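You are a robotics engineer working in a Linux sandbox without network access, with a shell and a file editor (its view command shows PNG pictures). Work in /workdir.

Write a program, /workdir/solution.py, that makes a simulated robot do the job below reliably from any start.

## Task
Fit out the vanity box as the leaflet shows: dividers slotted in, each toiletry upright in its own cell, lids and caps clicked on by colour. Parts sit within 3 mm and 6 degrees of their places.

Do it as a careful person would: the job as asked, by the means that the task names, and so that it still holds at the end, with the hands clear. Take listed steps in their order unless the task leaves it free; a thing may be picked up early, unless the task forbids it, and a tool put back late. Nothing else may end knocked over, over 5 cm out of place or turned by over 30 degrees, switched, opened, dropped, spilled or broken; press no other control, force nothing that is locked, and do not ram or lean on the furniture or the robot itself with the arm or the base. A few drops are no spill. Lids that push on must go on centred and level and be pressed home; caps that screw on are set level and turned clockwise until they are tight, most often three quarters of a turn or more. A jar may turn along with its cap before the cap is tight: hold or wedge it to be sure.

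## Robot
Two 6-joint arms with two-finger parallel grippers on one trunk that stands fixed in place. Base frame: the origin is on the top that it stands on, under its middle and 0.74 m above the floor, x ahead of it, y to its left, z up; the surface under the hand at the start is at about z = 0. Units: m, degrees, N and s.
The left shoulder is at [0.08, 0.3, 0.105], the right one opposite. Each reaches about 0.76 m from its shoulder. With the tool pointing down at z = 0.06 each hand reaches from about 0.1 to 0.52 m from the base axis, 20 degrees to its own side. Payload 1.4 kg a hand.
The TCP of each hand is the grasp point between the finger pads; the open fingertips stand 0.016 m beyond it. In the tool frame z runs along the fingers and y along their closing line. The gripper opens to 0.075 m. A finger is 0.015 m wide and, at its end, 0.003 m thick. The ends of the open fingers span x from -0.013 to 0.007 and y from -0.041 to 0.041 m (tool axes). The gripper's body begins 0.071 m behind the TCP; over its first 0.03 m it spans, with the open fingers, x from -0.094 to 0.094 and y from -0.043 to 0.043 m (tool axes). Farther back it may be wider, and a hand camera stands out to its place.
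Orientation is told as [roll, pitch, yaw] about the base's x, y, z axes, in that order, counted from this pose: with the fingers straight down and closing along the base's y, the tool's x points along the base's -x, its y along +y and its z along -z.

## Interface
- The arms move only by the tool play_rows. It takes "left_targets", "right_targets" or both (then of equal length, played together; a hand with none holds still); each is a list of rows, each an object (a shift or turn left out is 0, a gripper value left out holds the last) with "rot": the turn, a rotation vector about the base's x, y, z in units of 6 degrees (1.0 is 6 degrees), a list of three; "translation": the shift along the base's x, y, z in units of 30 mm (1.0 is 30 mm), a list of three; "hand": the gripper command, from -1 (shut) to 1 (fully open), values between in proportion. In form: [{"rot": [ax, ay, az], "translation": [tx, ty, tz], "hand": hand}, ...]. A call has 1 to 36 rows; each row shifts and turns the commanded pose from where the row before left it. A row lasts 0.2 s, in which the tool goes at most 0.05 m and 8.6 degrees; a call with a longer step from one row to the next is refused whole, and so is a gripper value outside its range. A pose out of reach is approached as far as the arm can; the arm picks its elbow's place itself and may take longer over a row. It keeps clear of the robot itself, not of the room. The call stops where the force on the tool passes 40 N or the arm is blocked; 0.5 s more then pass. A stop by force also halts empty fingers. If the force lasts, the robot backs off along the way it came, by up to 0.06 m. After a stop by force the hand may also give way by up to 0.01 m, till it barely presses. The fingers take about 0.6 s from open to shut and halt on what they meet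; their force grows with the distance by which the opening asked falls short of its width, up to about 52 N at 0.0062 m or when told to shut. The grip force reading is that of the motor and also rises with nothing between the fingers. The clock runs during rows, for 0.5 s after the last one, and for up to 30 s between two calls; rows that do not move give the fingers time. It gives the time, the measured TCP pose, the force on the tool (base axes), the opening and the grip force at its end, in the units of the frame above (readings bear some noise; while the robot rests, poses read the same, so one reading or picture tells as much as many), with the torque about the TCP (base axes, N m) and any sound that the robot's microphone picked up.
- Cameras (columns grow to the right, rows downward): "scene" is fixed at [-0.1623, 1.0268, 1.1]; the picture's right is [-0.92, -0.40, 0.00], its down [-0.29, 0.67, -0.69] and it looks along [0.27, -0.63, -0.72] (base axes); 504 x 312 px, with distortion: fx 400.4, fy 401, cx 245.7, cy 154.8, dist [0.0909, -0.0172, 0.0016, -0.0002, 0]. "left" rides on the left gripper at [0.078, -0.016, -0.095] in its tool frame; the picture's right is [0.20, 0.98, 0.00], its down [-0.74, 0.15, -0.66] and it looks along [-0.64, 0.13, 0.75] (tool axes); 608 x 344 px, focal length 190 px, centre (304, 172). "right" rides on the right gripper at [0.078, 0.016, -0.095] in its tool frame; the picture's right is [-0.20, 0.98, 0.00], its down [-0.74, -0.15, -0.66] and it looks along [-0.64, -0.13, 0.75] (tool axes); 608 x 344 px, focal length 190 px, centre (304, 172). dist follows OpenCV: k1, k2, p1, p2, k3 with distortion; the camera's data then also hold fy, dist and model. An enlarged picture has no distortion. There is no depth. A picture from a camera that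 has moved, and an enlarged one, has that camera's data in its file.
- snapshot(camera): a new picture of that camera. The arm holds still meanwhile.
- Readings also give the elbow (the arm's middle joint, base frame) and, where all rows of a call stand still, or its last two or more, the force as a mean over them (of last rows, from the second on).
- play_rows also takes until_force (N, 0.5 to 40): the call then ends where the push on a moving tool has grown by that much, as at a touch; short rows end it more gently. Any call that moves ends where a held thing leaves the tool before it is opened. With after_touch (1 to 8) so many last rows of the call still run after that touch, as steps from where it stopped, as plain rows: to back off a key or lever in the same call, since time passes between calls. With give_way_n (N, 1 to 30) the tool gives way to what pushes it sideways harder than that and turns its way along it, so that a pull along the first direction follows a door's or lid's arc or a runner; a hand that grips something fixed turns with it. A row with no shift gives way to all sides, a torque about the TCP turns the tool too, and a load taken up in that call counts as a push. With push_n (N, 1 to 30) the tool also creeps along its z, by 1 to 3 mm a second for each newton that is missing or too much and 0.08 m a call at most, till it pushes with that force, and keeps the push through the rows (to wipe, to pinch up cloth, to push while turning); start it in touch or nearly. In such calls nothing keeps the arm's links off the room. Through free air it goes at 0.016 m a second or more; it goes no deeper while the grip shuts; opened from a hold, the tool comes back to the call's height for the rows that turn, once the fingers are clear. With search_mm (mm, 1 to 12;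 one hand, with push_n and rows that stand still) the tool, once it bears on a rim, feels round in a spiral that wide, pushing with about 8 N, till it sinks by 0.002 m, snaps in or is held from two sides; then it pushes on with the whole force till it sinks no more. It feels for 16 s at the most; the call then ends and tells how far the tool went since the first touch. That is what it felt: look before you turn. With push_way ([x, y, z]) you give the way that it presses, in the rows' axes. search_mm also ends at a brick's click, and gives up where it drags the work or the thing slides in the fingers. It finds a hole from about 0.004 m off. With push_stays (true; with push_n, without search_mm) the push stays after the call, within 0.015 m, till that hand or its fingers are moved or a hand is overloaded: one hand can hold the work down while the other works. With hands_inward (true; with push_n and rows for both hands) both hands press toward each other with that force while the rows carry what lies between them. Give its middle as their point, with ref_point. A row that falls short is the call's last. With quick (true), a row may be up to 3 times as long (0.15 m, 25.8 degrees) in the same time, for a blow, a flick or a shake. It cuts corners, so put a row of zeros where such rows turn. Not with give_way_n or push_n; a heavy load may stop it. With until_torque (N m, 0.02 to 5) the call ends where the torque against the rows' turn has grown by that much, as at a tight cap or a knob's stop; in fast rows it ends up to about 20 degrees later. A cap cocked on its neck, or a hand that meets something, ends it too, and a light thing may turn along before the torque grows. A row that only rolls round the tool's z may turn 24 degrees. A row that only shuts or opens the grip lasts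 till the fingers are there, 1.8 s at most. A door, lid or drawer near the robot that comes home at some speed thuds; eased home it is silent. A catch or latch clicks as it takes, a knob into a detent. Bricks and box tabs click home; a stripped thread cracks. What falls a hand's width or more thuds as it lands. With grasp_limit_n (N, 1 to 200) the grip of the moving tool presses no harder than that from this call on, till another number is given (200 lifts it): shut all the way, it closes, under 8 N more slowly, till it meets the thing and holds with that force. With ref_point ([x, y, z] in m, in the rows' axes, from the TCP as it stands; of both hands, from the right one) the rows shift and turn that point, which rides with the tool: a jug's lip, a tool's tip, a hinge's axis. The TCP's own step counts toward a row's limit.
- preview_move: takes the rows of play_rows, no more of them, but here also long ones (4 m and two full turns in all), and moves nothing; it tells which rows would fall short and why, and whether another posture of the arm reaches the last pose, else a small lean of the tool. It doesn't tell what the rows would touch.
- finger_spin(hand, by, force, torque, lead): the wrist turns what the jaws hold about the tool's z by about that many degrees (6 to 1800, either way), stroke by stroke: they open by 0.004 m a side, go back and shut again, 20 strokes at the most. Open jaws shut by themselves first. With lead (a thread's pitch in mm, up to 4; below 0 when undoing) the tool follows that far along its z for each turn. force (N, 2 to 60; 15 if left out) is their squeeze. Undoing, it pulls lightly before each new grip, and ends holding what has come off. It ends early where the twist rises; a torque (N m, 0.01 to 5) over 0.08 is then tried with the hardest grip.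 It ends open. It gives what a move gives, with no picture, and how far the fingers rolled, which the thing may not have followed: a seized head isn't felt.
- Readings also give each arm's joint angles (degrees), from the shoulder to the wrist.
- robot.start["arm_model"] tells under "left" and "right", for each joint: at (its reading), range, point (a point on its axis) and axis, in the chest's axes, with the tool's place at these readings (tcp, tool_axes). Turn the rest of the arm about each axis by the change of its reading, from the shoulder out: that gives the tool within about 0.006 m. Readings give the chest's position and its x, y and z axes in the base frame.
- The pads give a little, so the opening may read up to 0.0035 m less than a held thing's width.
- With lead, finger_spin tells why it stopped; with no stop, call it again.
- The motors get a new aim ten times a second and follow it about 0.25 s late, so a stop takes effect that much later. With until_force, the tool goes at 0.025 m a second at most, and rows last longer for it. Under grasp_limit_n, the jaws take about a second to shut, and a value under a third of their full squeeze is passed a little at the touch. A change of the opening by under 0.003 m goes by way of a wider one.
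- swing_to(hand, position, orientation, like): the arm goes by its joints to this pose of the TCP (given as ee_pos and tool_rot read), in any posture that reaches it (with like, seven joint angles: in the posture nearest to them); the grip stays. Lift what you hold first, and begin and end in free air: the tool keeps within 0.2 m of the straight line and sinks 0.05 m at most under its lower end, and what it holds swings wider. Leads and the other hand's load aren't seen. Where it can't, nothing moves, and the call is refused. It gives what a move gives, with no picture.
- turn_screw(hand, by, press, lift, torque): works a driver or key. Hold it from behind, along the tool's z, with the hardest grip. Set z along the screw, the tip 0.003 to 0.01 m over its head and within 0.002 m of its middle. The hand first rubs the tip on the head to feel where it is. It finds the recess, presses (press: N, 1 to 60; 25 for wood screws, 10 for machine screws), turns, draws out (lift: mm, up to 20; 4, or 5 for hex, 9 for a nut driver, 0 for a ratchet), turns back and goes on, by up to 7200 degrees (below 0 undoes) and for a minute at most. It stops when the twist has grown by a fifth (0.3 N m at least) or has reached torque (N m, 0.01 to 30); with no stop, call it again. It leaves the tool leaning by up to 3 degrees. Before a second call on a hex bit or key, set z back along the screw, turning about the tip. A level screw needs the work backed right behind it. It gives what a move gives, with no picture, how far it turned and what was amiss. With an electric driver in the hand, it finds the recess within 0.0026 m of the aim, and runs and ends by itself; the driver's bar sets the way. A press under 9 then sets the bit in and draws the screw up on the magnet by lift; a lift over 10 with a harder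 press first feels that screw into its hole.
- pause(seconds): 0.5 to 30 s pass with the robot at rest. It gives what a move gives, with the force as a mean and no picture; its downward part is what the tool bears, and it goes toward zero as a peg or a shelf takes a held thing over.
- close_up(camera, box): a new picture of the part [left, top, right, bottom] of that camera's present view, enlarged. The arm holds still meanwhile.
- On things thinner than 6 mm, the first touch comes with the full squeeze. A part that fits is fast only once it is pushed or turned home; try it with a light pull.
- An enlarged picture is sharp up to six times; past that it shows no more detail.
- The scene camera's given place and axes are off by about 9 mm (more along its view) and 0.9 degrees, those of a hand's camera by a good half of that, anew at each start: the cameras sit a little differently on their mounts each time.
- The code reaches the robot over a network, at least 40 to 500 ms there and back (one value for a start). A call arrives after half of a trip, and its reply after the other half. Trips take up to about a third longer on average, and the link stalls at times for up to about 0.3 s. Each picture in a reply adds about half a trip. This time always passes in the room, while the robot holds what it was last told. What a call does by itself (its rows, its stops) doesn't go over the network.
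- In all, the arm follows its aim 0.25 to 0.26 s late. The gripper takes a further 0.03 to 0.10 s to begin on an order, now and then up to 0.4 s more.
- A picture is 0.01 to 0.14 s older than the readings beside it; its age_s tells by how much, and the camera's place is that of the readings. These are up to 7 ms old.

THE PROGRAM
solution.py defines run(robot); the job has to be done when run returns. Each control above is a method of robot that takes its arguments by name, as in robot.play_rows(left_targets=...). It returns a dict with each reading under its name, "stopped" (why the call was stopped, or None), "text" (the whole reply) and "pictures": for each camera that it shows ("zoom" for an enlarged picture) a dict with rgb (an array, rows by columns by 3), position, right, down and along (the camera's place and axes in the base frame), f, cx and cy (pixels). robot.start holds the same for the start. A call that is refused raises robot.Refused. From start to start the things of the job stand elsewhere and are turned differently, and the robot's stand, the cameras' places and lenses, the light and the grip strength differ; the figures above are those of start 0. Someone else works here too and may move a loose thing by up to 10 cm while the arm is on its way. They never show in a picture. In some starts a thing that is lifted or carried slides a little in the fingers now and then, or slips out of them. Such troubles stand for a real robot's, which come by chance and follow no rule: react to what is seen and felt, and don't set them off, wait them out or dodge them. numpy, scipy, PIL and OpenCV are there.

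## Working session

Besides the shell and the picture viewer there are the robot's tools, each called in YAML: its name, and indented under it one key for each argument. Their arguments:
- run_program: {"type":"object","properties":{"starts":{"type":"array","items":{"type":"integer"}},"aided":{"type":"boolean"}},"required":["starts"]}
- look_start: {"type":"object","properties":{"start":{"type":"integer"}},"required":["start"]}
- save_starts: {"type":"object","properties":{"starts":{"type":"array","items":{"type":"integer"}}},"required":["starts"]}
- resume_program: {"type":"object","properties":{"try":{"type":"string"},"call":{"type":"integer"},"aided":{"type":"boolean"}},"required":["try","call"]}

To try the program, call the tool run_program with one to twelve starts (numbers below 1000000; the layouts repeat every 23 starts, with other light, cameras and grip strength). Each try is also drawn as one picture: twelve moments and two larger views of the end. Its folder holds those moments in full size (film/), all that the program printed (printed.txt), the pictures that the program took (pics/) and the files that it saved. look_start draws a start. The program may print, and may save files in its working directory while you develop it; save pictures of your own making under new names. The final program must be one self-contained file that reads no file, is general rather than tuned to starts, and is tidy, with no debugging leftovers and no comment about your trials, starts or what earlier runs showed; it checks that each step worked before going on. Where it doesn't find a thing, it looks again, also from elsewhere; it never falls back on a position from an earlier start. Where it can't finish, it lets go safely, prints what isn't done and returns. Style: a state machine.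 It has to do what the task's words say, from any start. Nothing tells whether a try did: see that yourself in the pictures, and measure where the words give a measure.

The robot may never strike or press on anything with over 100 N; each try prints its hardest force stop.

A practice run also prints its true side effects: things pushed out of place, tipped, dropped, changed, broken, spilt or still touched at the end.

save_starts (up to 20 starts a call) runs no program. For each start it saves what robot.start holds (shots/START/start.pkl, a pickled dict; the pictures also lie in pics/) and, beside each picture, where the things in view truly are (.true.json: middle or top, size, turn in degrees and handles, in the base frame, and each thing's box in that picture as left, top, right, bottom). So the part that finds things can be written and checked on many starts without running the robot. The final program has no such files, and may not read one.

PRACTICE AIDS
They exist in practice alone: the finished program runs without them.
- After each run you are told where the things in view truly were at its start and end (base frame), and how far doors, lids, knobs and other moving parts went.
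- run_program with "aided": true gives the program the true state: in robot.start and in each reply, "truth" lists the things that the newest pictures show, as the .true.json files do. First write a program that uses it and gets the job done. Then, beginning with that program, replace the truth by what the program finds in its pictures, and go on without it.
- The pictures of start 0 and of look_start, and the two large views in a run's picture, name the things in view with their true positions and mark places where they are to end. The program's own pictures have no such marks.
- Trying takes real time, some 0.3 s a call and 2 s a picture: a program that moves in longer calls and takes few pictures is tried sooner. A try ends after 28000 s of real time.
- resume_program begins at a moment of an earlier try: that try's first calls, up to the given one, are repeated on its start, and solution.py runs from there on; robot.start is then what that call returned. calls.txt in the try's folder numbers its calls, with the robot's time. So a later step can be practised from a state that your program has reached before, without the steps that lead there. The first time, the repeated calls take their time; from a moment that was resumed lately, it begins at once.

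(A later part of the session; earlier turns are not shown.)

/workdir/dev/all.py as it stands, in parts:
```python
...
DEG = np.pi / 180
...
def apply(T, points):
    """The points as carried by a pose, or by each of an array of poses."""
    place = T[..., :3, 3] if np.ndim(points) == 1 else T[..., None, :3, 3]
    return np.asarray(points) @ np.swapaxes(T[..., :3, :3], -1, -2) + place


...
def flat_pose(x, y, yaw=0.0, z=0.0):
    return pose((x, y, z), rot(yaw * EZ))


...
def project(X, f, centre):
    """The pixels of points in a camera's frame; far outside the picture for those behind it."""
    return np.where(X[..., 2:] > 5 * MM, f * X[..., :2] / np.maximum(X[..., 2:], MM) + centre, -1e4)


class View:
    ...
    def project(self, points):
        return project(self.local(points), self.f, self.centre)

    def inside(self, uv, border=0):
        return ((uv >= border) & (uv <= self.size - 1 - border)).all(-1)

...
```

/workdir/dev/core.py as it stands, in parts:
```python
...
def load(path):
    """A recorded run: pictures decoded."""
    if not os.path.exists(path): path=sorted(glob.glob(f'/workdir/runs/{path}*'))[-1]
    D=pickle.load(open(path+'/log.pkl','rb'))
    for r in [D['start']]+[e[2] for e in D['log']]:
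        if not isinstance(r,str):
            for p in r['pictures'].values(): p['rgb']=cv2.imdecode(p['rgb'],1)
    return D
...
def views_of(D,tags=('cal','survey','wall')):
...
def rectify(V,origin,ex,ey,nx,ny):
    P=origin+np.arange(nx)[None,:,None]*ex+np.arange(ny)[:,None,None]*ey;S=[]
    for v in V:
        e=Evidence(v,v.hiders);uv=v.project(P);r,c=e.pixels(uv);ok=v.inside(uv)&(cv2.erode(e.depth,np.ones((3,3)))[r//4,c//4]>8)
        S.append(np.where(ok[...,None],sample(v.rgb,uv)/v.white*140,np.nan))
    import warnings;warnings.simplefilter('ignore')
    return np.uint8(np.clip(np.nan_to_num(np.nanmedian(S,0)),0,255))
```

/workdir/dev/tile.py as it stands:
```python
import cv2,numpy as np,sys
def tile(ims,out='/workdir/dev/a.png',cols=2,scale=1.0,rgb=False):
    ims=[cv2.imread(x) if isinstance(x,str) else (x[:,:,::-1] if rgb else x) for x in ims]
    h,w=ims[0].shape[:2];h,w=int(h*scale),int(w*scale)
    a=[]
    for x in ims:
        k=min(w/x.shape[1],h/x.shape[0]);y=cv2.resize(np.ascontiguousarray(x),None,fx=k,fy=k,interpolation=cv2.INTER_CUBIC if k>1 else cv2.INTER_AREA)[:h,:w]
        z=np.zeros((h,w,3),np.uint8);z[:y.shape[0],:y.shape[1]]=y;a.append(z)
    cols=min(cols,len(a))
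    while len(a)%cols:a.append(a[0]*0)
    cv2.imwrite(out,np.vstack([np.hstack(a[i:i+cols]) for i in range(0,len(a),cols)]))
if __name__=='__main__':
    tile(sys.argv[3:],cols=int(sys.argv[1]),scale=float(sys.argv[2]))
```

```bash
cd /workdir && cat dev/x6.py dev/recorder.py dev/core.py dev/mock.py dev/t2.py
```

```text
def post(x, y, radius, height):
    return Thing("stand", Lathe([(0, 0, "any"), (radius, 0, "any"), (radius, height, "any"), (0, height, None)]), flat_pose(x, y))
def slab(name, x, y, z):
    return Thing(name, Blocks([cuboid(x, y, z, "any")]), np.eye(4))
REST = np.array([0, -42, 112, 75, 90, 0]) * DEG
def run(robot):
    rng = np.random.default_rng(0); link = Link(robot); arms = [Arm(link, s) for s in SIDES]
    box = Thing("box", box_shape(), paint="wood"); cal = Calibration(arms, box)
    stands = [post(0, 0, 45, 900)] + [post(0.06, 0.3 * s, 42, 100) for s in (-1, 1)]
    unseen = [slab("clutter", (-100, 800), (-900, 900), (0, 120)), slab("leaflet", (470, 900), (-900, 900), (0, 900)), slab("wall", (-600, 900), (-900, -400), (0, 900))]
    def others(arm): return [t for a in arms if a is not arm for t in a.body()]
    def go(arm, q):
        P, sp = plan_path(arm, q, stands + unseen + others(arm), arm.width, rng)
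        s = arm.follow(P, sp)
        if s: raise Trouble(s)
    for arm in arms:
        T = forward(arm.side, rise(arm, arm.posture, 0.02)[-1])
        link.call("swing_to", hand=arm.side, position=T[:3, 3].tolist(), orientation=Rotation.from_matrix(T[:3, :3] @ DOWN).as_euler("xyz", degrees=True).tolist())
        link.aims[arm.side] = T
        go(arm, REST)
    def shoot(arm, tag, pts=None):
        v = arm.look(pts); NOTES.append(dict(tag=tag, call=len(REC.log) - 1, side=arm.side, motors=arm.motors, lead=arm.lead)); return v
    for arm in arms:
        s = SIDES[arm.side]; views = []; been = []
        for k in range(7):
            pts = np.array([[0.33 + a, 0.03 + b, 0] for a in (-0.12, 0.12) for b in (-0.25, 0, 0.25)]) if box.T is None else apply(box.T, np.array([[a, b, 0.046] for a in (-.1, 0, .1) for b in (-.09, 0, .09)]))
            go(arm, viewpoint(arm, pts, stands + unseen + others(arm), rng, 0.38 if k == 0 else 0.27, 55, been, stands + others(arm))); been.append(arm.posture)
            v = shoot(arm, "cal"); views.append(v); arm.white = table_colour(views); v = View(v.rgb, v.f, v.centre, v.T, arm.white)
            cal.add_fingers(arm, v)
            ev = Evidence(v, arm.hand_things() + stands + others(arm))
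            seeds = [p for p in ev.patches("felt", 0.003, 0.009) if 0.1 < p[0] < 0.55] if box.T is None or k < 2 else []
            found = sorted([f for p in seeds for f in search([ev], box, p, 0.02, rng)], key=lambda f: -f[0])
            best = None; T0 = v.T; tried = []
            starts = [found[0][2] @ pose(R=rot(a * EZ * np.pi / 2)) for a in (0, 1)] if found else []
            if box.T is not None:
                starts = [box.T] + [T @ pose(R=rot(EZ * np.round(wrap(heading(box.T[:, 0]) - heading(T[:, 0])) / (np.pi / 2)) * np.pi / 2)) for T in starts[:1]]
            for T in starts:
                v.T = T0; b = box.at(T)
                for st in (((2, 6), (1, 7), (1, 4)), ((0, 5), (0, 2.5), (0, 2.5))):
                    f = Fit(v, [b] + hand_things(arm.side, v.T @ inv(arm.mount), arm.width), {v: firmness(20, 4)}, [b], st)
                tried.append(round(float(f.share[b]), 2))
                if best is None or f.share[b] > best[0]: best = (f.share[b], v.T, T, f.doubt(v))
                if box.T is not None and best[0] > 0.6: break
            if best and best[0] > 0.45:
                if box.T is None: box.T = best[2]
                pred = twist_to(inv(box.T) @ T0, inv(best[2]) @ best[1])
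                cal.add_box(arm, best[1], best[2], best[3]); cal.solve()
                print(arm.side, k, tried, round(cal.mounts[arm][-1][0], 2), 'pred', round(norm(pred[:3]) / MM, 1), round(norm(pred[3:]) / DEG, 2), flush=True)
            else: print(arm.side, k, 'no box', tried, len(seeds))
        by = box.T[1, 3]
        if arm.side == "right":
            go(arm, viewpoint(arm, np.array([[x, y, 0] for x in (0.15, 0.45) for y in (-0.4, -0.6, -0.85)]), stands + unseen + others(arm), rng, 0.5, 45, (), stands)); shoot(arm, "wall")
            unseen[2] = slab("wall", (-600, 900), (-1200, min(-400, by * 1000 - 540)), (0, 900))
        for x, y in ((0.13, 0.1 * s), (0.15, by + 0.45 * s), (0.35, by + 0.4 * s), (0.56, by + 0.42 * s), (0.45, by + 0.2 * s)):
            pts = np.array([[x + a, y + b, 0.01] for a in (-0.12, 0, 0.12) for b in (-0.12, 0, 0.12)])
            try:
                go(arm, viewpoint(arm, pts, stands + unseen + others(arm), rng, 0.33, 60, (), stands + others(arm))); shoot(arm, "survey")
            except Trouble as e: print(x, y, e)
        if arm.side == "left" and SERVO:
            pts = apply(box.T, np.array([[a, b, 0.046] for a in (-.1, 0, .1) for b in (-.09, 0, .09)]))
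            go(arm, viewpoint(arm, pts, stands + unseen + others(arm), rng, 0.2, 60, (), stands + others(arm)))
            for k in range(6):
                T = nudged(arm.hand, rng.normal(size=6) * np.r_[[1.5 * MM] * 3, [0.3 * DEG] * 3]); out = []
                for j in range(5):
                    arm.settle(T, np.zeros((1, 3)), 0.1 * MM, 1); out.append(round(float(arm.miss(T, np.zeros((1, 3)))) / MM, 2))
                    NOTES.append(dict(tag="servo", goal=arm.motors_for(arm.posture_for(T)), motors=arm.motors, lead=arm.lead))
                    if j % 2 == 0: shoot(arm, "fine", pts)
                for j in range(2):
                    arm.send([link.aims[arm.side]]); out.append(round(float(arm.miss(T, np.zeros((1, 3)))) / MM, 2))
                print('servo', out)
        go(arm, REST)
    print(box.T[:2, 3], heading(box.T[:, 0]) / DEG)
    NOTES.append(dict(tag="end", box=box.T, errors=[a.errors for a in arms], white=[a.white for a in arms]))
SERVO = True


# ---- development only
import pickle, time, traceback
class Recorder:
    def __init__(s, robot):
        s.robot, s.start, s.Refused, s.log = robot, robot.start, robot.Refused, []
    def __getattr__(s, name):
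        def call(**k):
            t = time.time()
            try:
                r = getattr(s.robot, name)(**k)
            except s.Refused as e:
                s.log.append((name, k, str(e), 0)); print('REFUSED', name, e); raise
            s.log.append((name, k, r, time.time() - t))
            if r['stopped']: print(f'   [{len(s.log)}] stopped:', r['stopped'][:150])
            return r
        return call
    def dump(s, **more):
        def small(r):
            if isinstance(r, str): return r
            return {**r, 'pictures': {n: {**p, 'rgb': cv2.imencode('.png', np.ascontiguousarray(p['rgb']))[1]} for n, p in (r.get('pictures') or {}).items()}}
        pickle.dump(dict(start=small(s.start), log=[(n, k, small(r), t) for n, k, r, t in s.log], **more), open('log.pkl', 'wb'))
_run = run
def run(robot):
    global REC, NOTES
    REC = Recorder(robot); NOTES = []; t = time.time(); c = time.process_time()
    try:
        _run(REC)
    except Exception:
        print(traceback.format_exc()[-1200:])
    finally:
        print(f'calls {len(REC.log)} pics {sum(n in ("snapshot", "close_up") for n, *_ in REC.log)} real {time.time() - t:.0f} cpu {time.process_time() - c:.0f}')
        REC.dump(notes=NOTES)
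import glob,os,sys,pickle
sys.path.insert(0,'/workdir/dev')
from tile import tile
exec(compile(''.join(open(f).read() for f in sorted(glob.glob('/workdir/src/*.py'))),'/workdir/dev/all.py','exec'))
open('/workdir/dev/all.py','w').write(''.join(open(f).read() for f in sorted(glob.glob('/workdir/src/*.py'))))
np.set_printoptions(suppress=True,linewidth=170,precision=3)
def picT(c): 
    U,_,V=np.linalg.svd(np.array([c['right'],c['down'],c['along']]).T); return pose(c['position'],U@V)
def readT(r,side): return pose(r[side+'_ee_pos'],Rotation.from_euler('xyz',r[side+'_tool_rot'],degrees=True).as_matrix()@np.diag([-1.,1,-1]))
def draw(view,things,world,scale=2,gamma=0.8):
    im=cv2.resize(np.uint8(255*(view.rgb/255)**gamma),None,fx=scale,fy=scale,interpolation=cv2.INTER_CUBIC)
    for t in things:
        P,uv,ac,pa=expected_edges(view,t,world,500)
        for u in uv: cv2.circle(im,tuple(np.int32(np.round(((u+0.5)*scale-0.5)*16))),12,(255,0,255),-1,cv2.LINE_AA,4)
    return im
def load(path):
    """A recorded run: pictures decoded."""
    if not os.path.exists(path): path=sorted(glob.glob(f'/workdir/runs/{path}*'))[-1]
    D=pickle.load(open(path+'/log.pkl','rb'))
    for r in [D['start']]+[e[2] for e in D['log']]:
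        if not isinstance(r,str):
            for p in r['pictures'].values(): p['rgb']=cv2.imdecode(p['rgb'],1)
    return D
class Replay:
    """Answers the program's calls from a recorded run."""
    class Refused(Exception): pass
    class End(BaseException): pass
    def __init__(s,D,upto=None): s.start,s.log,s.i,s.upto=D['start'],D['log'],0,upto or len(D['log'])
    def __getattr__(s,name):
        def call(**k):
            if s.i>=s.upto or s.log[s.i][0]!=name: raise s.End(f'{s.i} {name}')
            r=s.log[s.i][2];s.i+=1
            if isinstance(r,str): raise s.Refused(r)
            return r
        return call
U6=np.r_[[1e3]*3,[1/DEG]*3]
def truth(s):
    import json
    T={}
    for c in ['scene','left','right']:
        for t in json.load(open(f'/workdir/shots/{s%23}/pics/000_{c}.true.json'))['things']: T[(t['name'],tuple(t['centre']))]=t
    return list(T.values())
def views_of(D,tags=('cal','survey','wall')):
    link=Link(Replay(D));arms={s:Arm(link,s) for s in SIDES};end=D['notes'][-1];V=[]
    for a,e,w in zip(arms.values(),end['errors'],end['white']): a.errors,a.white=e,w
    for n in D['notes']:
        if n['tag'] in tags:
            a=arms[n['side']];p=list(D['log'][n['call']][2]['pictures'].values())[0]
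            v=View(p['rgb'],p['f'],(p['cx']-.5,p['cy']-.5),a.camera_for(n['motors'],a.errors),a.white)
            v.hiders=hand_things(a.side,v.T@inv(a.mount),n.get('width',0.075));v.tag=n['tag'];V.append(v)
    return V,end['box']
def rectify(V,origin,ex,ey,nx,ny):
    P=origin+np.arange(nx)[None,:,None]*ex+np.arange(ny)[:,None,None]*ey;S=[]
    for v in V:
        e=Evidence(v,v.hiders);uv=v.project(P);r,c=e.pixels(uv);ok=v.inside(uv)&(cv2.erode(e.depth,np.ones((3,3)))[r//4,c//4]>8)
        S.append(np.where(ok[...,None],sample(v.rgb,uv)/v.white*140,np.nan))
    import warnings;warnings.simplefilter('ignore')
    return np.uint8(np.clip(np.nan_to_num(np.nanmedian(S,0)),0,255))
"""A kinematic stand-in for the robot with a flat-shaded renderer (development only)."""
from core import *
COL=dict(any=(.3,.3,.3),table=(1,1,1),board=(1.15,.75,.45),wood=(.45,.25,.2),felt=(.4,.65,.52),brass=(.9,.72,.25),ply=(1.3,1.12,.9),white=(1.35,1.35,1.35),steel=(.9,.9,.9),black=(.25,.25,.25),pink=(1.3,.7,.9),green=(.15,.65,.25),yellow=(1.3,1.05,.1),orange=(1.3,.6,.15),purple=(.55,.32,.8),blue=(.2,.5,.9),red=(1,.15,.15),balm=(1.45,1.2,.7),clay=(1.3,1.2,1),label=(1.25,1.15,1.1))
def truth_pose(t,thing):
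    R=rot(t['yaw']*DEG*EZ)@rot(t['tilt']*DEG*EX);return pose(np.array(t['centre'])-R@thing.middle,R)
class Mock:
    class Refused(Exception): pass
    def __init__(s,n):
        s.start=pickle.load(open(f'/workdir/shots/{n}/start.pkl','rb'));s.start.setdefault('stopped',None);s.t=0;s.pics=0;s.calls=0
        s.aim={k:readT(s.start,k) for k in SIDES};s.w={k:0.075 for k in SIDES};s.M={k:inv(s.aim[k])@picT(s.start['pictures'][k]) for k in SIDES}
        s.q={k:inverse(k,s.aim[k]) for k in SIDES};s.err={k:np.random.default_rng(n+len(k)).normal(size=6)*1.5*DEG for k in SIDES}
        s.things=[];T=truth(n);P=leaflet_parts();s.held={}
        for t in T:
            p=Thing('vanity box',box_shape()) if t['name']=='vanity box' else next((p for p in P if p.name==t['name'] and p.T is None),None)
            if p: p.T=truth_pose(t,p);s.things.append(p)
        s.things.append(Thing('table',Blocks([cuboid((-100,720),(s.things[0].T[1,3]*1e3-600,s.things[0].T[1,3]*1e3+600),(-20,0),'table')]),np.eye(4)))
    def hand(s,k): return forward(k,s.q[k]+s.err[k]+USUAL_ERRORS[GIVE]*weight_torques(k,s.q[k]))
    def reply(s,**more):
        r=dict(stopped=None,text='',pictures={},t=s.t);s.calls+=1
        for k in SIDES:
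            T=forward(k,s.q[k]);r.update({k+'_ee_pos':T[:3,3].round(4),k+'_tool_rot':Rotation.from_matrix(T[:3,:3]@DOWN).as_euler('xyz',degrees=True).round(1),k+'_width':s.w[k],k+'_ft_force':[0,0,0]})
        return {**r,**more}
    def swing_to(s,hand,position,orientation):
        s.aim[hand]=readT({hand+'_ee_pos':position,hand+'_tool_rot':orientation},hand);s.q[hand]=inverse(hand,s.aim[hand]);s.t+=2;return s.reply()
    def play_rows(s,**k):
        for side in SIDES:
            for i,row in enumerate(k.get(side+'_targets',[])):
                if norm(row['translation'])*.03>.05 or norm(row['rot'])*6>8.6: raise s.Refused(f'row {i} too long')
                s.aim[side]=nudged(s.aim[side],np.r_[np.array(row['translation'])*.03,np.array(row['rot'])*6*DEG]);c=inverse(side,s.aim[side]);assert joint_room(c)>-0.15,c/DEG
                s.q[side]=np.clip(s.q[side],c-FRICTION,c+FRICTION);s.t+=.2
                if 'hand' in row: s.w[side]=(row['hand']+1)/2*.075
        s.t+=.8;return s.reply()
    def snapshot(s,camera,box=None):
        f,c=190.,np.array([304,172.]);s.pics+=1
        if box: z=608/(box[2]-box[0]);f,c=f*z,(c-box[:2])*z
        H=s.hand(camera);T=H@s.M[camera];uv=np.stack(np.meshgrid(np.arange(608),np.arange(344)),-1).reshape(-1,2)
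        rays=unit(np.c_[(uv+.5-c)/f,np.ones(len(uv))])@T[:3,:3].T
        w,d,n,p=cast(s.things+hand_things(camera,H,s.w[camera]),T[:3,3],rays)
        im=np.array([COL.get(x,(1,1,1)) for x in PAINT_NAMES])[p]*(0.72+0.28*n[:,2:]+0.12*n[:,:1])*[150,158,138]
        im=cv2.GaussianBlur(np.uint8(np.clip(im,0,255)).reshape(344,608,3),(0,0),.6)
        return s.reply(pictures={'zoom' if box else camera:dict(rgb=im,f=f,cx=c[0],cy=c[1])})
    def close_up(s,camera,box): return s.snapshot(camera,box)
from mock import *
exec(open('x6.py').read());exec(open('recorder.py').read())
m=Mock(int(sys.argv[1]));run(m);print(m.t)
```

```bash
cd /workdir && cat dev/tab.py && python3 dev/tab.py | cut -c1-260 | head -80; cat dev/c15.py; cat dev/tile.py
```

```text
import json,sys
from collections import defaultdict
D=defaultdict(list)
for s in range(23):
    T={}
    for c in ['scene','left','right']:
        for t in json.load(open(f'shots/{s}/pics/000_{c}.true.json'))['things']:
            T[(t['name'],tuple(t['centre']))]=t
    for t in T.values(): D[t['name']].append((s,t))
for n,l in D.items():
    if 'divider' in n:
        l=[(s,t) for s,t in l if n=='long divider'][::2]
    print(n, l[0][1]['size'] if l else '')
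    print('  '+'; '.join(f"{s}:({t['centre'][0]:.2f},{t['centre'][1]:.2f},{t['centre'][2]*1000:.0f}) y{t['yaw']:.0f}"+(f" T{t['tilt']}" if t['tilt'] else '') for s,t in l))
vanity box [0.208, 0.19, 0.046]
  0:(0.29,0.15,23) y-177; 1:(0.29,-0.01,23) y-93; 2:(0.31,0.12,23) y-93; 3:(0.32,0.01,23) y96; 4:(0.40,0.12,23) y-88; 5:(0.30,-0.00,23) y107; 6:(0.38,-0.08,23) y4; 7:(0.36,0.07,23) y161; 8:(0.38,0.01,23) y-87; 9:(0.29,0.04,23) y-92; 10:(0.32,0.18,23) y27; 11:(
long divider [0.191, 0.005, 0.034]
  0:(0.16,0.48,25) y-90; 1:(0.16,0.28,25) y-90; 2:(0.20,0.42,25) y-85; 3:(0.16,0.28,25) y-90; 4:(0.21,0.43,25) y-90; 5:(0.16,0.28,25) y-90; 6:(0.19,0.23,25) y-88; 7:(0.19,0.38,25) y-90; 8:(0.21,0.35,25) y-89; 9:(0.19,0.35,25) y-97; 10:(0.21,0.48,25) y-86; 11:(
short divider 
  
rose water bottle [0.043, 0.043, 0.084]
  0:(0.24,0.61,50) y179; 1:(0.12,0.49,42) y111; 2:(0.40,0.64,21) y-178 T90; 3:(0.43,0.51,42) y-82; 4:(0.31,0.25,43) y179 T46; 5:(0.41,0.48,42) y162; 6:(0.40,0.30,50) y-45; 7:(0.33,0.25,50) y-166; 8:(0.12,0.41,21) y-88 T90; 9:(0.50,0.52,21) y170 T90; 10:(0.40,0
hair oil bottle [0.043, 0.043, 0.094]
  0:(0.30,0.32,47) y95; 1:(0.36,0.38,55) y111; 2:(0.45,0.31,55) y97; 3:(0.41,0.17,55) y-44; 4:(0.43,0.49,55) y-108; 5:(0.54,0.40,21) y91 T90; 6:(0.36,0.04,47) y58 T44; 7:(0.43,0.48,55) y-128; 8:(0.35,0.15,38) y-10 T65; 9:(0.38,0.33,55) y173; 10:(0.33,0.70,21) 
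talc tin [0.045, 0.045, 0.102]
  0:(0.59,0.50,51) y-33; 1:(0.10,0.10,51) y-125; 2:(0.48,0.19,51) y107; 3:(0.51,0.41,51) y159; 4:(0.59,0.40,51) y12; 5:(0.29,0.42,59) y-15; 6:(0.21,-0.08,51) y0; 7:(0.45,0.37,59) y44; 8:(0.14,0.06,51) y-89; 9:(0.37,0.21,59) y120; 10:(0.42,0.38,59) y-127; 11:(0
cotton bud tub [0.046, 0.046, 0.079]
  0:(0.30,-0.30,22) y176 T89; 1:(0.44,-0.11,40) y9; 2:(0.38,-0.14,48) y-106; 3:(0.39,-0.40,48) y-164; 4:(0.31,-0.10,48) y-172; 5:(0.53,-0.31,22) y93 T89; 6:(0.37,-0.49,48) y-29; 7:(0.57,-0.27,22) y-85 T89; 8:(0.46,-0.21,48) y-54; 9:(0.46,0.08,40) y88; 10:(0.24
sandal soap carton [0.05, 0.043, 0.066]
  0:(0.49,-0.20,33) y-85; 1:(0.48,-0.30,37) y-101 T14; 2:(0.36,-0.39,33) y-108; 3:(0.25,-0.16,38) y171 T16; 4:(0.50,-0.16,41) y134; 5:(0.38,-0.27,41) y-170; 6:(0.38,-0.28,41) y90; 7:(0.37,-0.17,41) y58; 8:(0.45,-0.45,33) y-160; 9:(0.42,-0.14,41) y-165; 10:(0.3
henna carton [0.05, 0.043, 0.076]
  0:(0.48,-0.07,38) y84; 1:(0.38,-0.23,46) y70; 2:(0.25,-0.17,46) y-91; 3:(0.25,-0.35,46) y128; 4:(0.47,-0.08,46) y-68; 5:(0.51,-0.38,22) y120 T90; 6:(0.56,-0.57,38) y-85; 7:(0.21,-0.44,38) y-42; 8:(0.30,-0.32,46) y-87; 9:(0.58,-0.29,22) y-94 T90; 10:(0.64,-0.
cold cream pot [0.047, 0.047, 0.055]
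  0:(0.37,-0.28,28) y2; 1:(0.08,-0.07,28) y92; 2:(0.09,0.09,28) y92; 3:(0.14,-0.01,28) y69; 4:(0.12,0.08,28) y68; 5:(0.27,-0.20,36) y143; 6:(0.37,-0.40,36) y31; 7:(0.39,-0.38,28) y88; 8:(0.52,-0.29,32) y-88 T13; 9:(0.45,-0.35,36) y-14; 10:(0.30,-0.37,28) y69; 
balm pot [0.043, 0.043, 0.055]
  0:(0.04,-0.17,28) y104; 1:(0.06,-0.47,28) y111; 2:(0.47,-0.26,36) y27; 3:(0.04,-0.45,28) y104; 4:(0.36,-0.33,28) y57; 5:(0.39,-0.13,21) y4 T90; 6:(0.22,-0.34,36) y70; 7:(0.38,-0.28,36) y-14; 8:(0.09,-0.02,28) y175; 9:(0.48,-0.43,28) y-75; 10:(0.37,-0.28,36) 
face clay pot [0.045, 0.045, 0.055]
  0:(0.35,-0.15,36) y-175; 1:(0.56,-0.36,28) y74; 2:(0.45,-0.38,28) y29; 3:(0.47,-0.32,32) y84 T15; 4:(0.37,-0.18,36) y-172; 5:(0.32,-0.47,31) y79 T12; 6:(0.10,-0.51,28) y-93; 7:(0.30,-0.38,28) y31; 8:(0.39,-0.15,36) y169; 9:(0.33,-0.43,28) y-40; 10:(0.09,-0.1
rose water cap [0.024, 0.024, 0.019]
  0:(0.26,-0.27,12) y180 T90; 1:(0.27,-0.41,18) y-54; 2:(0.32,-0.23,18) y-19; 3:(0.28,-0.46,14) y-143 T25; 4:(0.30,-0.31,13) y-15 T24; 5:(0.26,-0.46,14) y-106 T27; 6:(0.26,-0.47,18) y-149; 7:(0.28,-0.28,18) y127; 8:(0.30,-0.42,10) y-64; 9:(0.29,-0.34,18) y-166
hair oil cap [0.027, 0.027, 0.019]
  0:(0.26,-0.09,18) y39; 1:(0.22,-0.25,18) y-36; 2:(0.28,-0.10,18) y-4; 3:(0.25,-0.26,18) y-109; 4:(0.30,-0.19,18) y39; 5:(0.26,-0.31,18) y-176; 6:(0.32,-0.33,18) y130; 7:(0.26,-0.23,18) y-96; 8:(0.32,-0.26,18) y-69; 10:(0.30,-0.17,18) y-90; 11:(0.28,-0.26,18)
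cold cream lid [0.047, 0.047, 0.013]
  9:(0.25,-0.19,15) y-31; 11:(0.10,-0.15,7) y-14; 17:(0.20,-0.08,15) y35
balm lid [0.043, 0.043, 0.013]
  18:(0.23,-0.17,15) y-90
from core import *
ims=[]
for r in ('012_start0','012_start14'):
    V,box=views_of(load(r))
    im=rectify(V,np.array([0.85,0.9,0.004]),-EY*0.002,-EX*0.002,900,520)
    for x in np.arange(-.1,.9,.1):
        for y in np.arange(-.9,.9,.1): cv2.circle(im,(int(round((.9-y)*500)),int(round((.85-x)*500))),1+(abs(x)<.01 or abs(y)<.01),(255,0,255),-1)
    ims.append(im)
tile(ims,cols=2,rgb=True,scale=0.9)
import cv2,numpy as np,sys
def tile(ims,out='/workdir/dev/a.png',cols=2,scale=1.0,rgb=False):
    ims=[cv2.imread(x) if isinstance(x,str) else (x[:,:,::-1] if rgb else x) for x in ims]
    h,w=ims[0].shape[:2];h,w=int(h*scale),int(w*scale)
    a=[]
    for x in ims:
        k=min(w/x.shape[1],h/x.shape[0]);y=cv2.resize(np.ascontiguousarray(x),None,fx=k,fy=k,interpolation=cv2.INTER_CUBIC if k>1 else cv2.INTER_AREA)[:h,:w]
        z=np.zeros((h,w,3),np.uint8);z[:y.shape[0],:y.shape[1]]=y;a.append(z)
    cols=min(cols,len(a))
    while len(a)%cols:a.append(a[0]*0)
    cv2.imwrite(out,np.vstack([np.hstack(a[i:i+cols]) for i in range(0,len(a),cols)]))
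if __name__=='__main__':
    tile(sys.argv[3:],cols=int(sys.argv[1]),scale=float(sys.argv[2]))
```

View /workdir/start0/pics/000_scene.png

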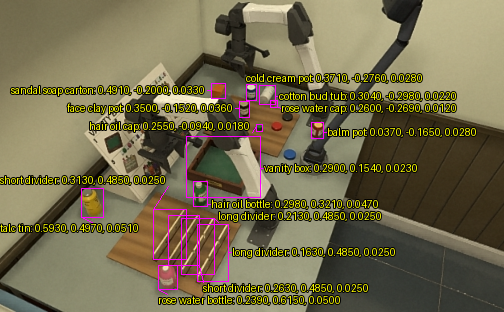

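```bash
cd /workdir/dev && rm -f a.png && cat > c16.py <<'E'
from core import *
ims=[]
for r in ('012_start0','012_start14'):
    V,box=views_of(load(r))
    y=0.2 if r=='012_start0' else -0.125
    P=np.array([[x,y+d,z] for x,z in ((0.5,0),(0.58,0.3)) for d in (-.21,0,.21)])
    sc=[v.inside(v.project(P)).mean() for v in V]
    o=np.argsort(sc)[::-1][:3];print(r,o,np.array(sc)[o],[V[i].eye for i in o])
    ims+=[np.uint8(V[i].rgb) for i in o]
tile(ims,cols=2,rgb=True,scale=0.9)
E
python3 c16.py
```

```text
012_start0 [17 16  2] [1.    1.    0.833] [array([0.102, 0.082, 0.252]), array([0.136, 0.194, 0.25 ]), array([0.182, 0.303, 0.291])]
012_start14 [11 16  7] [1.    0.833 0.833] [array([ 0.177, -0.176,  0.331]), array([ 0.178, -0.262,  0.23 ]), array([-0.   ,  0.119,  0.296])]
```

View /workdir/dev/a.png

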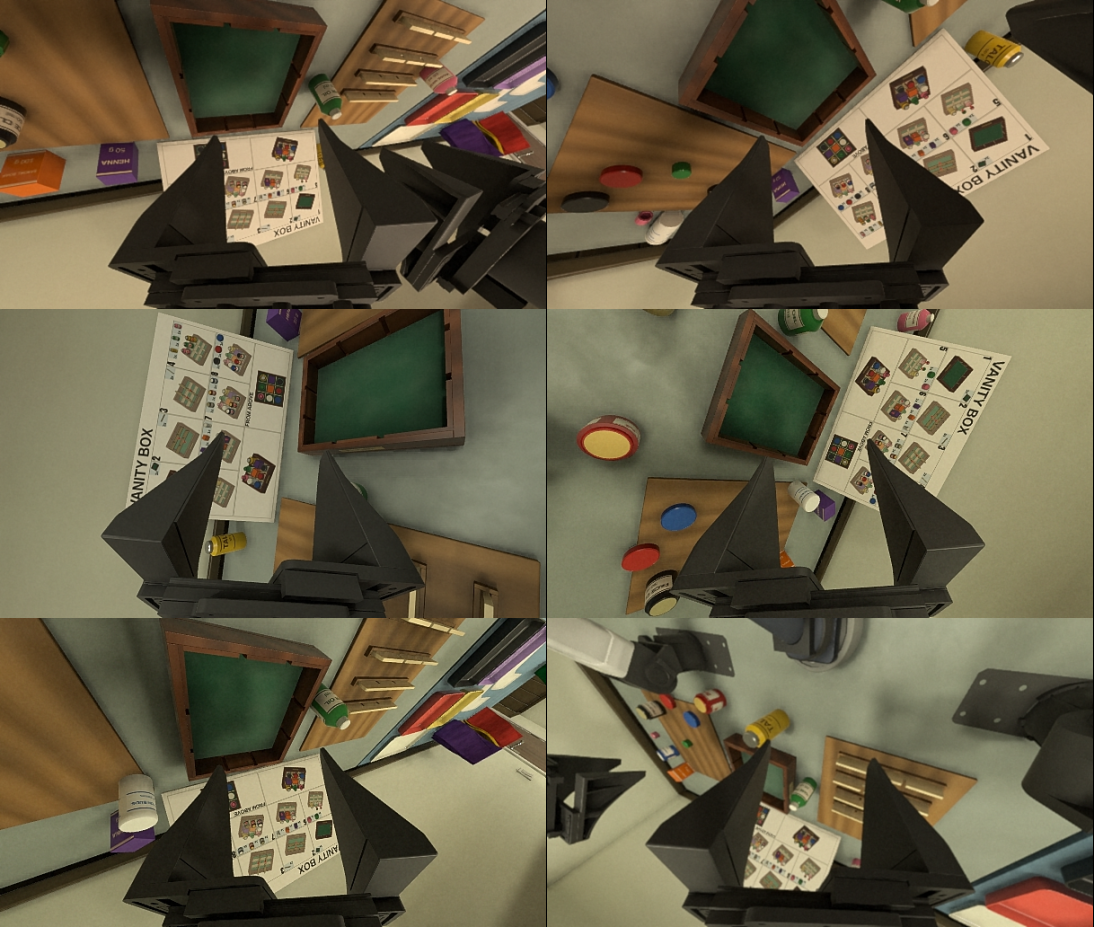

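```bash
cd /workdir/dev && rm -f a.png && cat > c17.py <<'E'
from core import *
V0,_=views_of(load('012_start0'));V1,_=views_of(load('012_start14'))
obs=[(0,V0[16],1,0,440,32.2),(0,V0[16],1,1,557.8,164.4),(0,V0[16],-1,1,356.7,275.6),(0,V0[16],-1,0,278.9,200),(0,V0[2],-1,0,324.4,44.4),(0,V0[2],1,0,304.4,235.6),(0,V0[2],-1,1,174.4,5.6),(0,V0[17],-1,0,174.4,157.8),
 (1,V1[11],1,0,360,18.9),(1,V1[11],1,1,515.6,52.2),(1,V1[11],-1,0,296.7,191.1)]
def res(x):
    W,H,lean,z0=x[:4];r=[]
    for k,v,s,t,u,w in obs:
        T=flat_pose(*x[4+3*k:7+3*k]);r+=list(v.project(apply(T,np.array([t*H*np.sin(lean),s*W/2,z0+t*H*np.cos(lean)])))-[u,w])
    return np.array(r)
o=least_squares(res,[.42,.3,.4,0,.47,.2,0,.52,-.12,0]);print(o.x,o.x[2]/DEG,o.fun.round(1))
ims=[]
for V,k in((V0,0),(V1,1)):
    T=flat_pose(*o.x[4+3*k:7+3*k]);up=T[:3,:3]@[np.sin(o.x[2]),0,np.cos(o.x[2])]
    ims.append(rectify(V,apply(T,np.array([0,.26,0]))+up*.38,-T[:3,1]*.001,-up*.001,520,420))
tile(ims,rgb=True)
E
python3 c17.py
```

```text
[ 0.412  0.289  0.555  0.017  0.463  0.198  0.043  0.515 -0.128 -0.018] 31.771918961215984 [  1.    0.7   0.9   1.1  -0.6   0.3  -3.2 -16.5  -3.1  -3.2   1.1  -2.2   1.2   1.   -1.6   6.9   1.3  -1.1   0.1   0.1  -0.    2.1]
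```

View /workdir/dev/a.png

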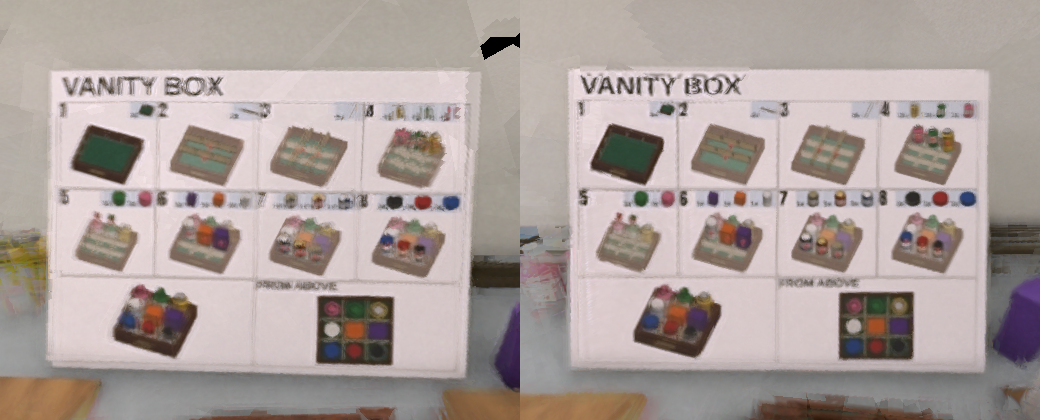

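```bash
cd /workdir/dev && rm -f a.png && cat > c18.py <<'E'
from core import *
ims=[]
for n in range(23):
    p=pickle.load(open(f'/workdir/shots/{n}/start.pkl','rb'))['pictures']['scene'];im=np.ascontiguousarray(p['rgb']);cv2.putText(im,str(n),(5,40),0,1.3,(255,255,0),3);ims.append(im)
tile(ims,cols=5,rgb=True,scale=0.55)
E
python3 c18.py
```

```text
(no output)
```

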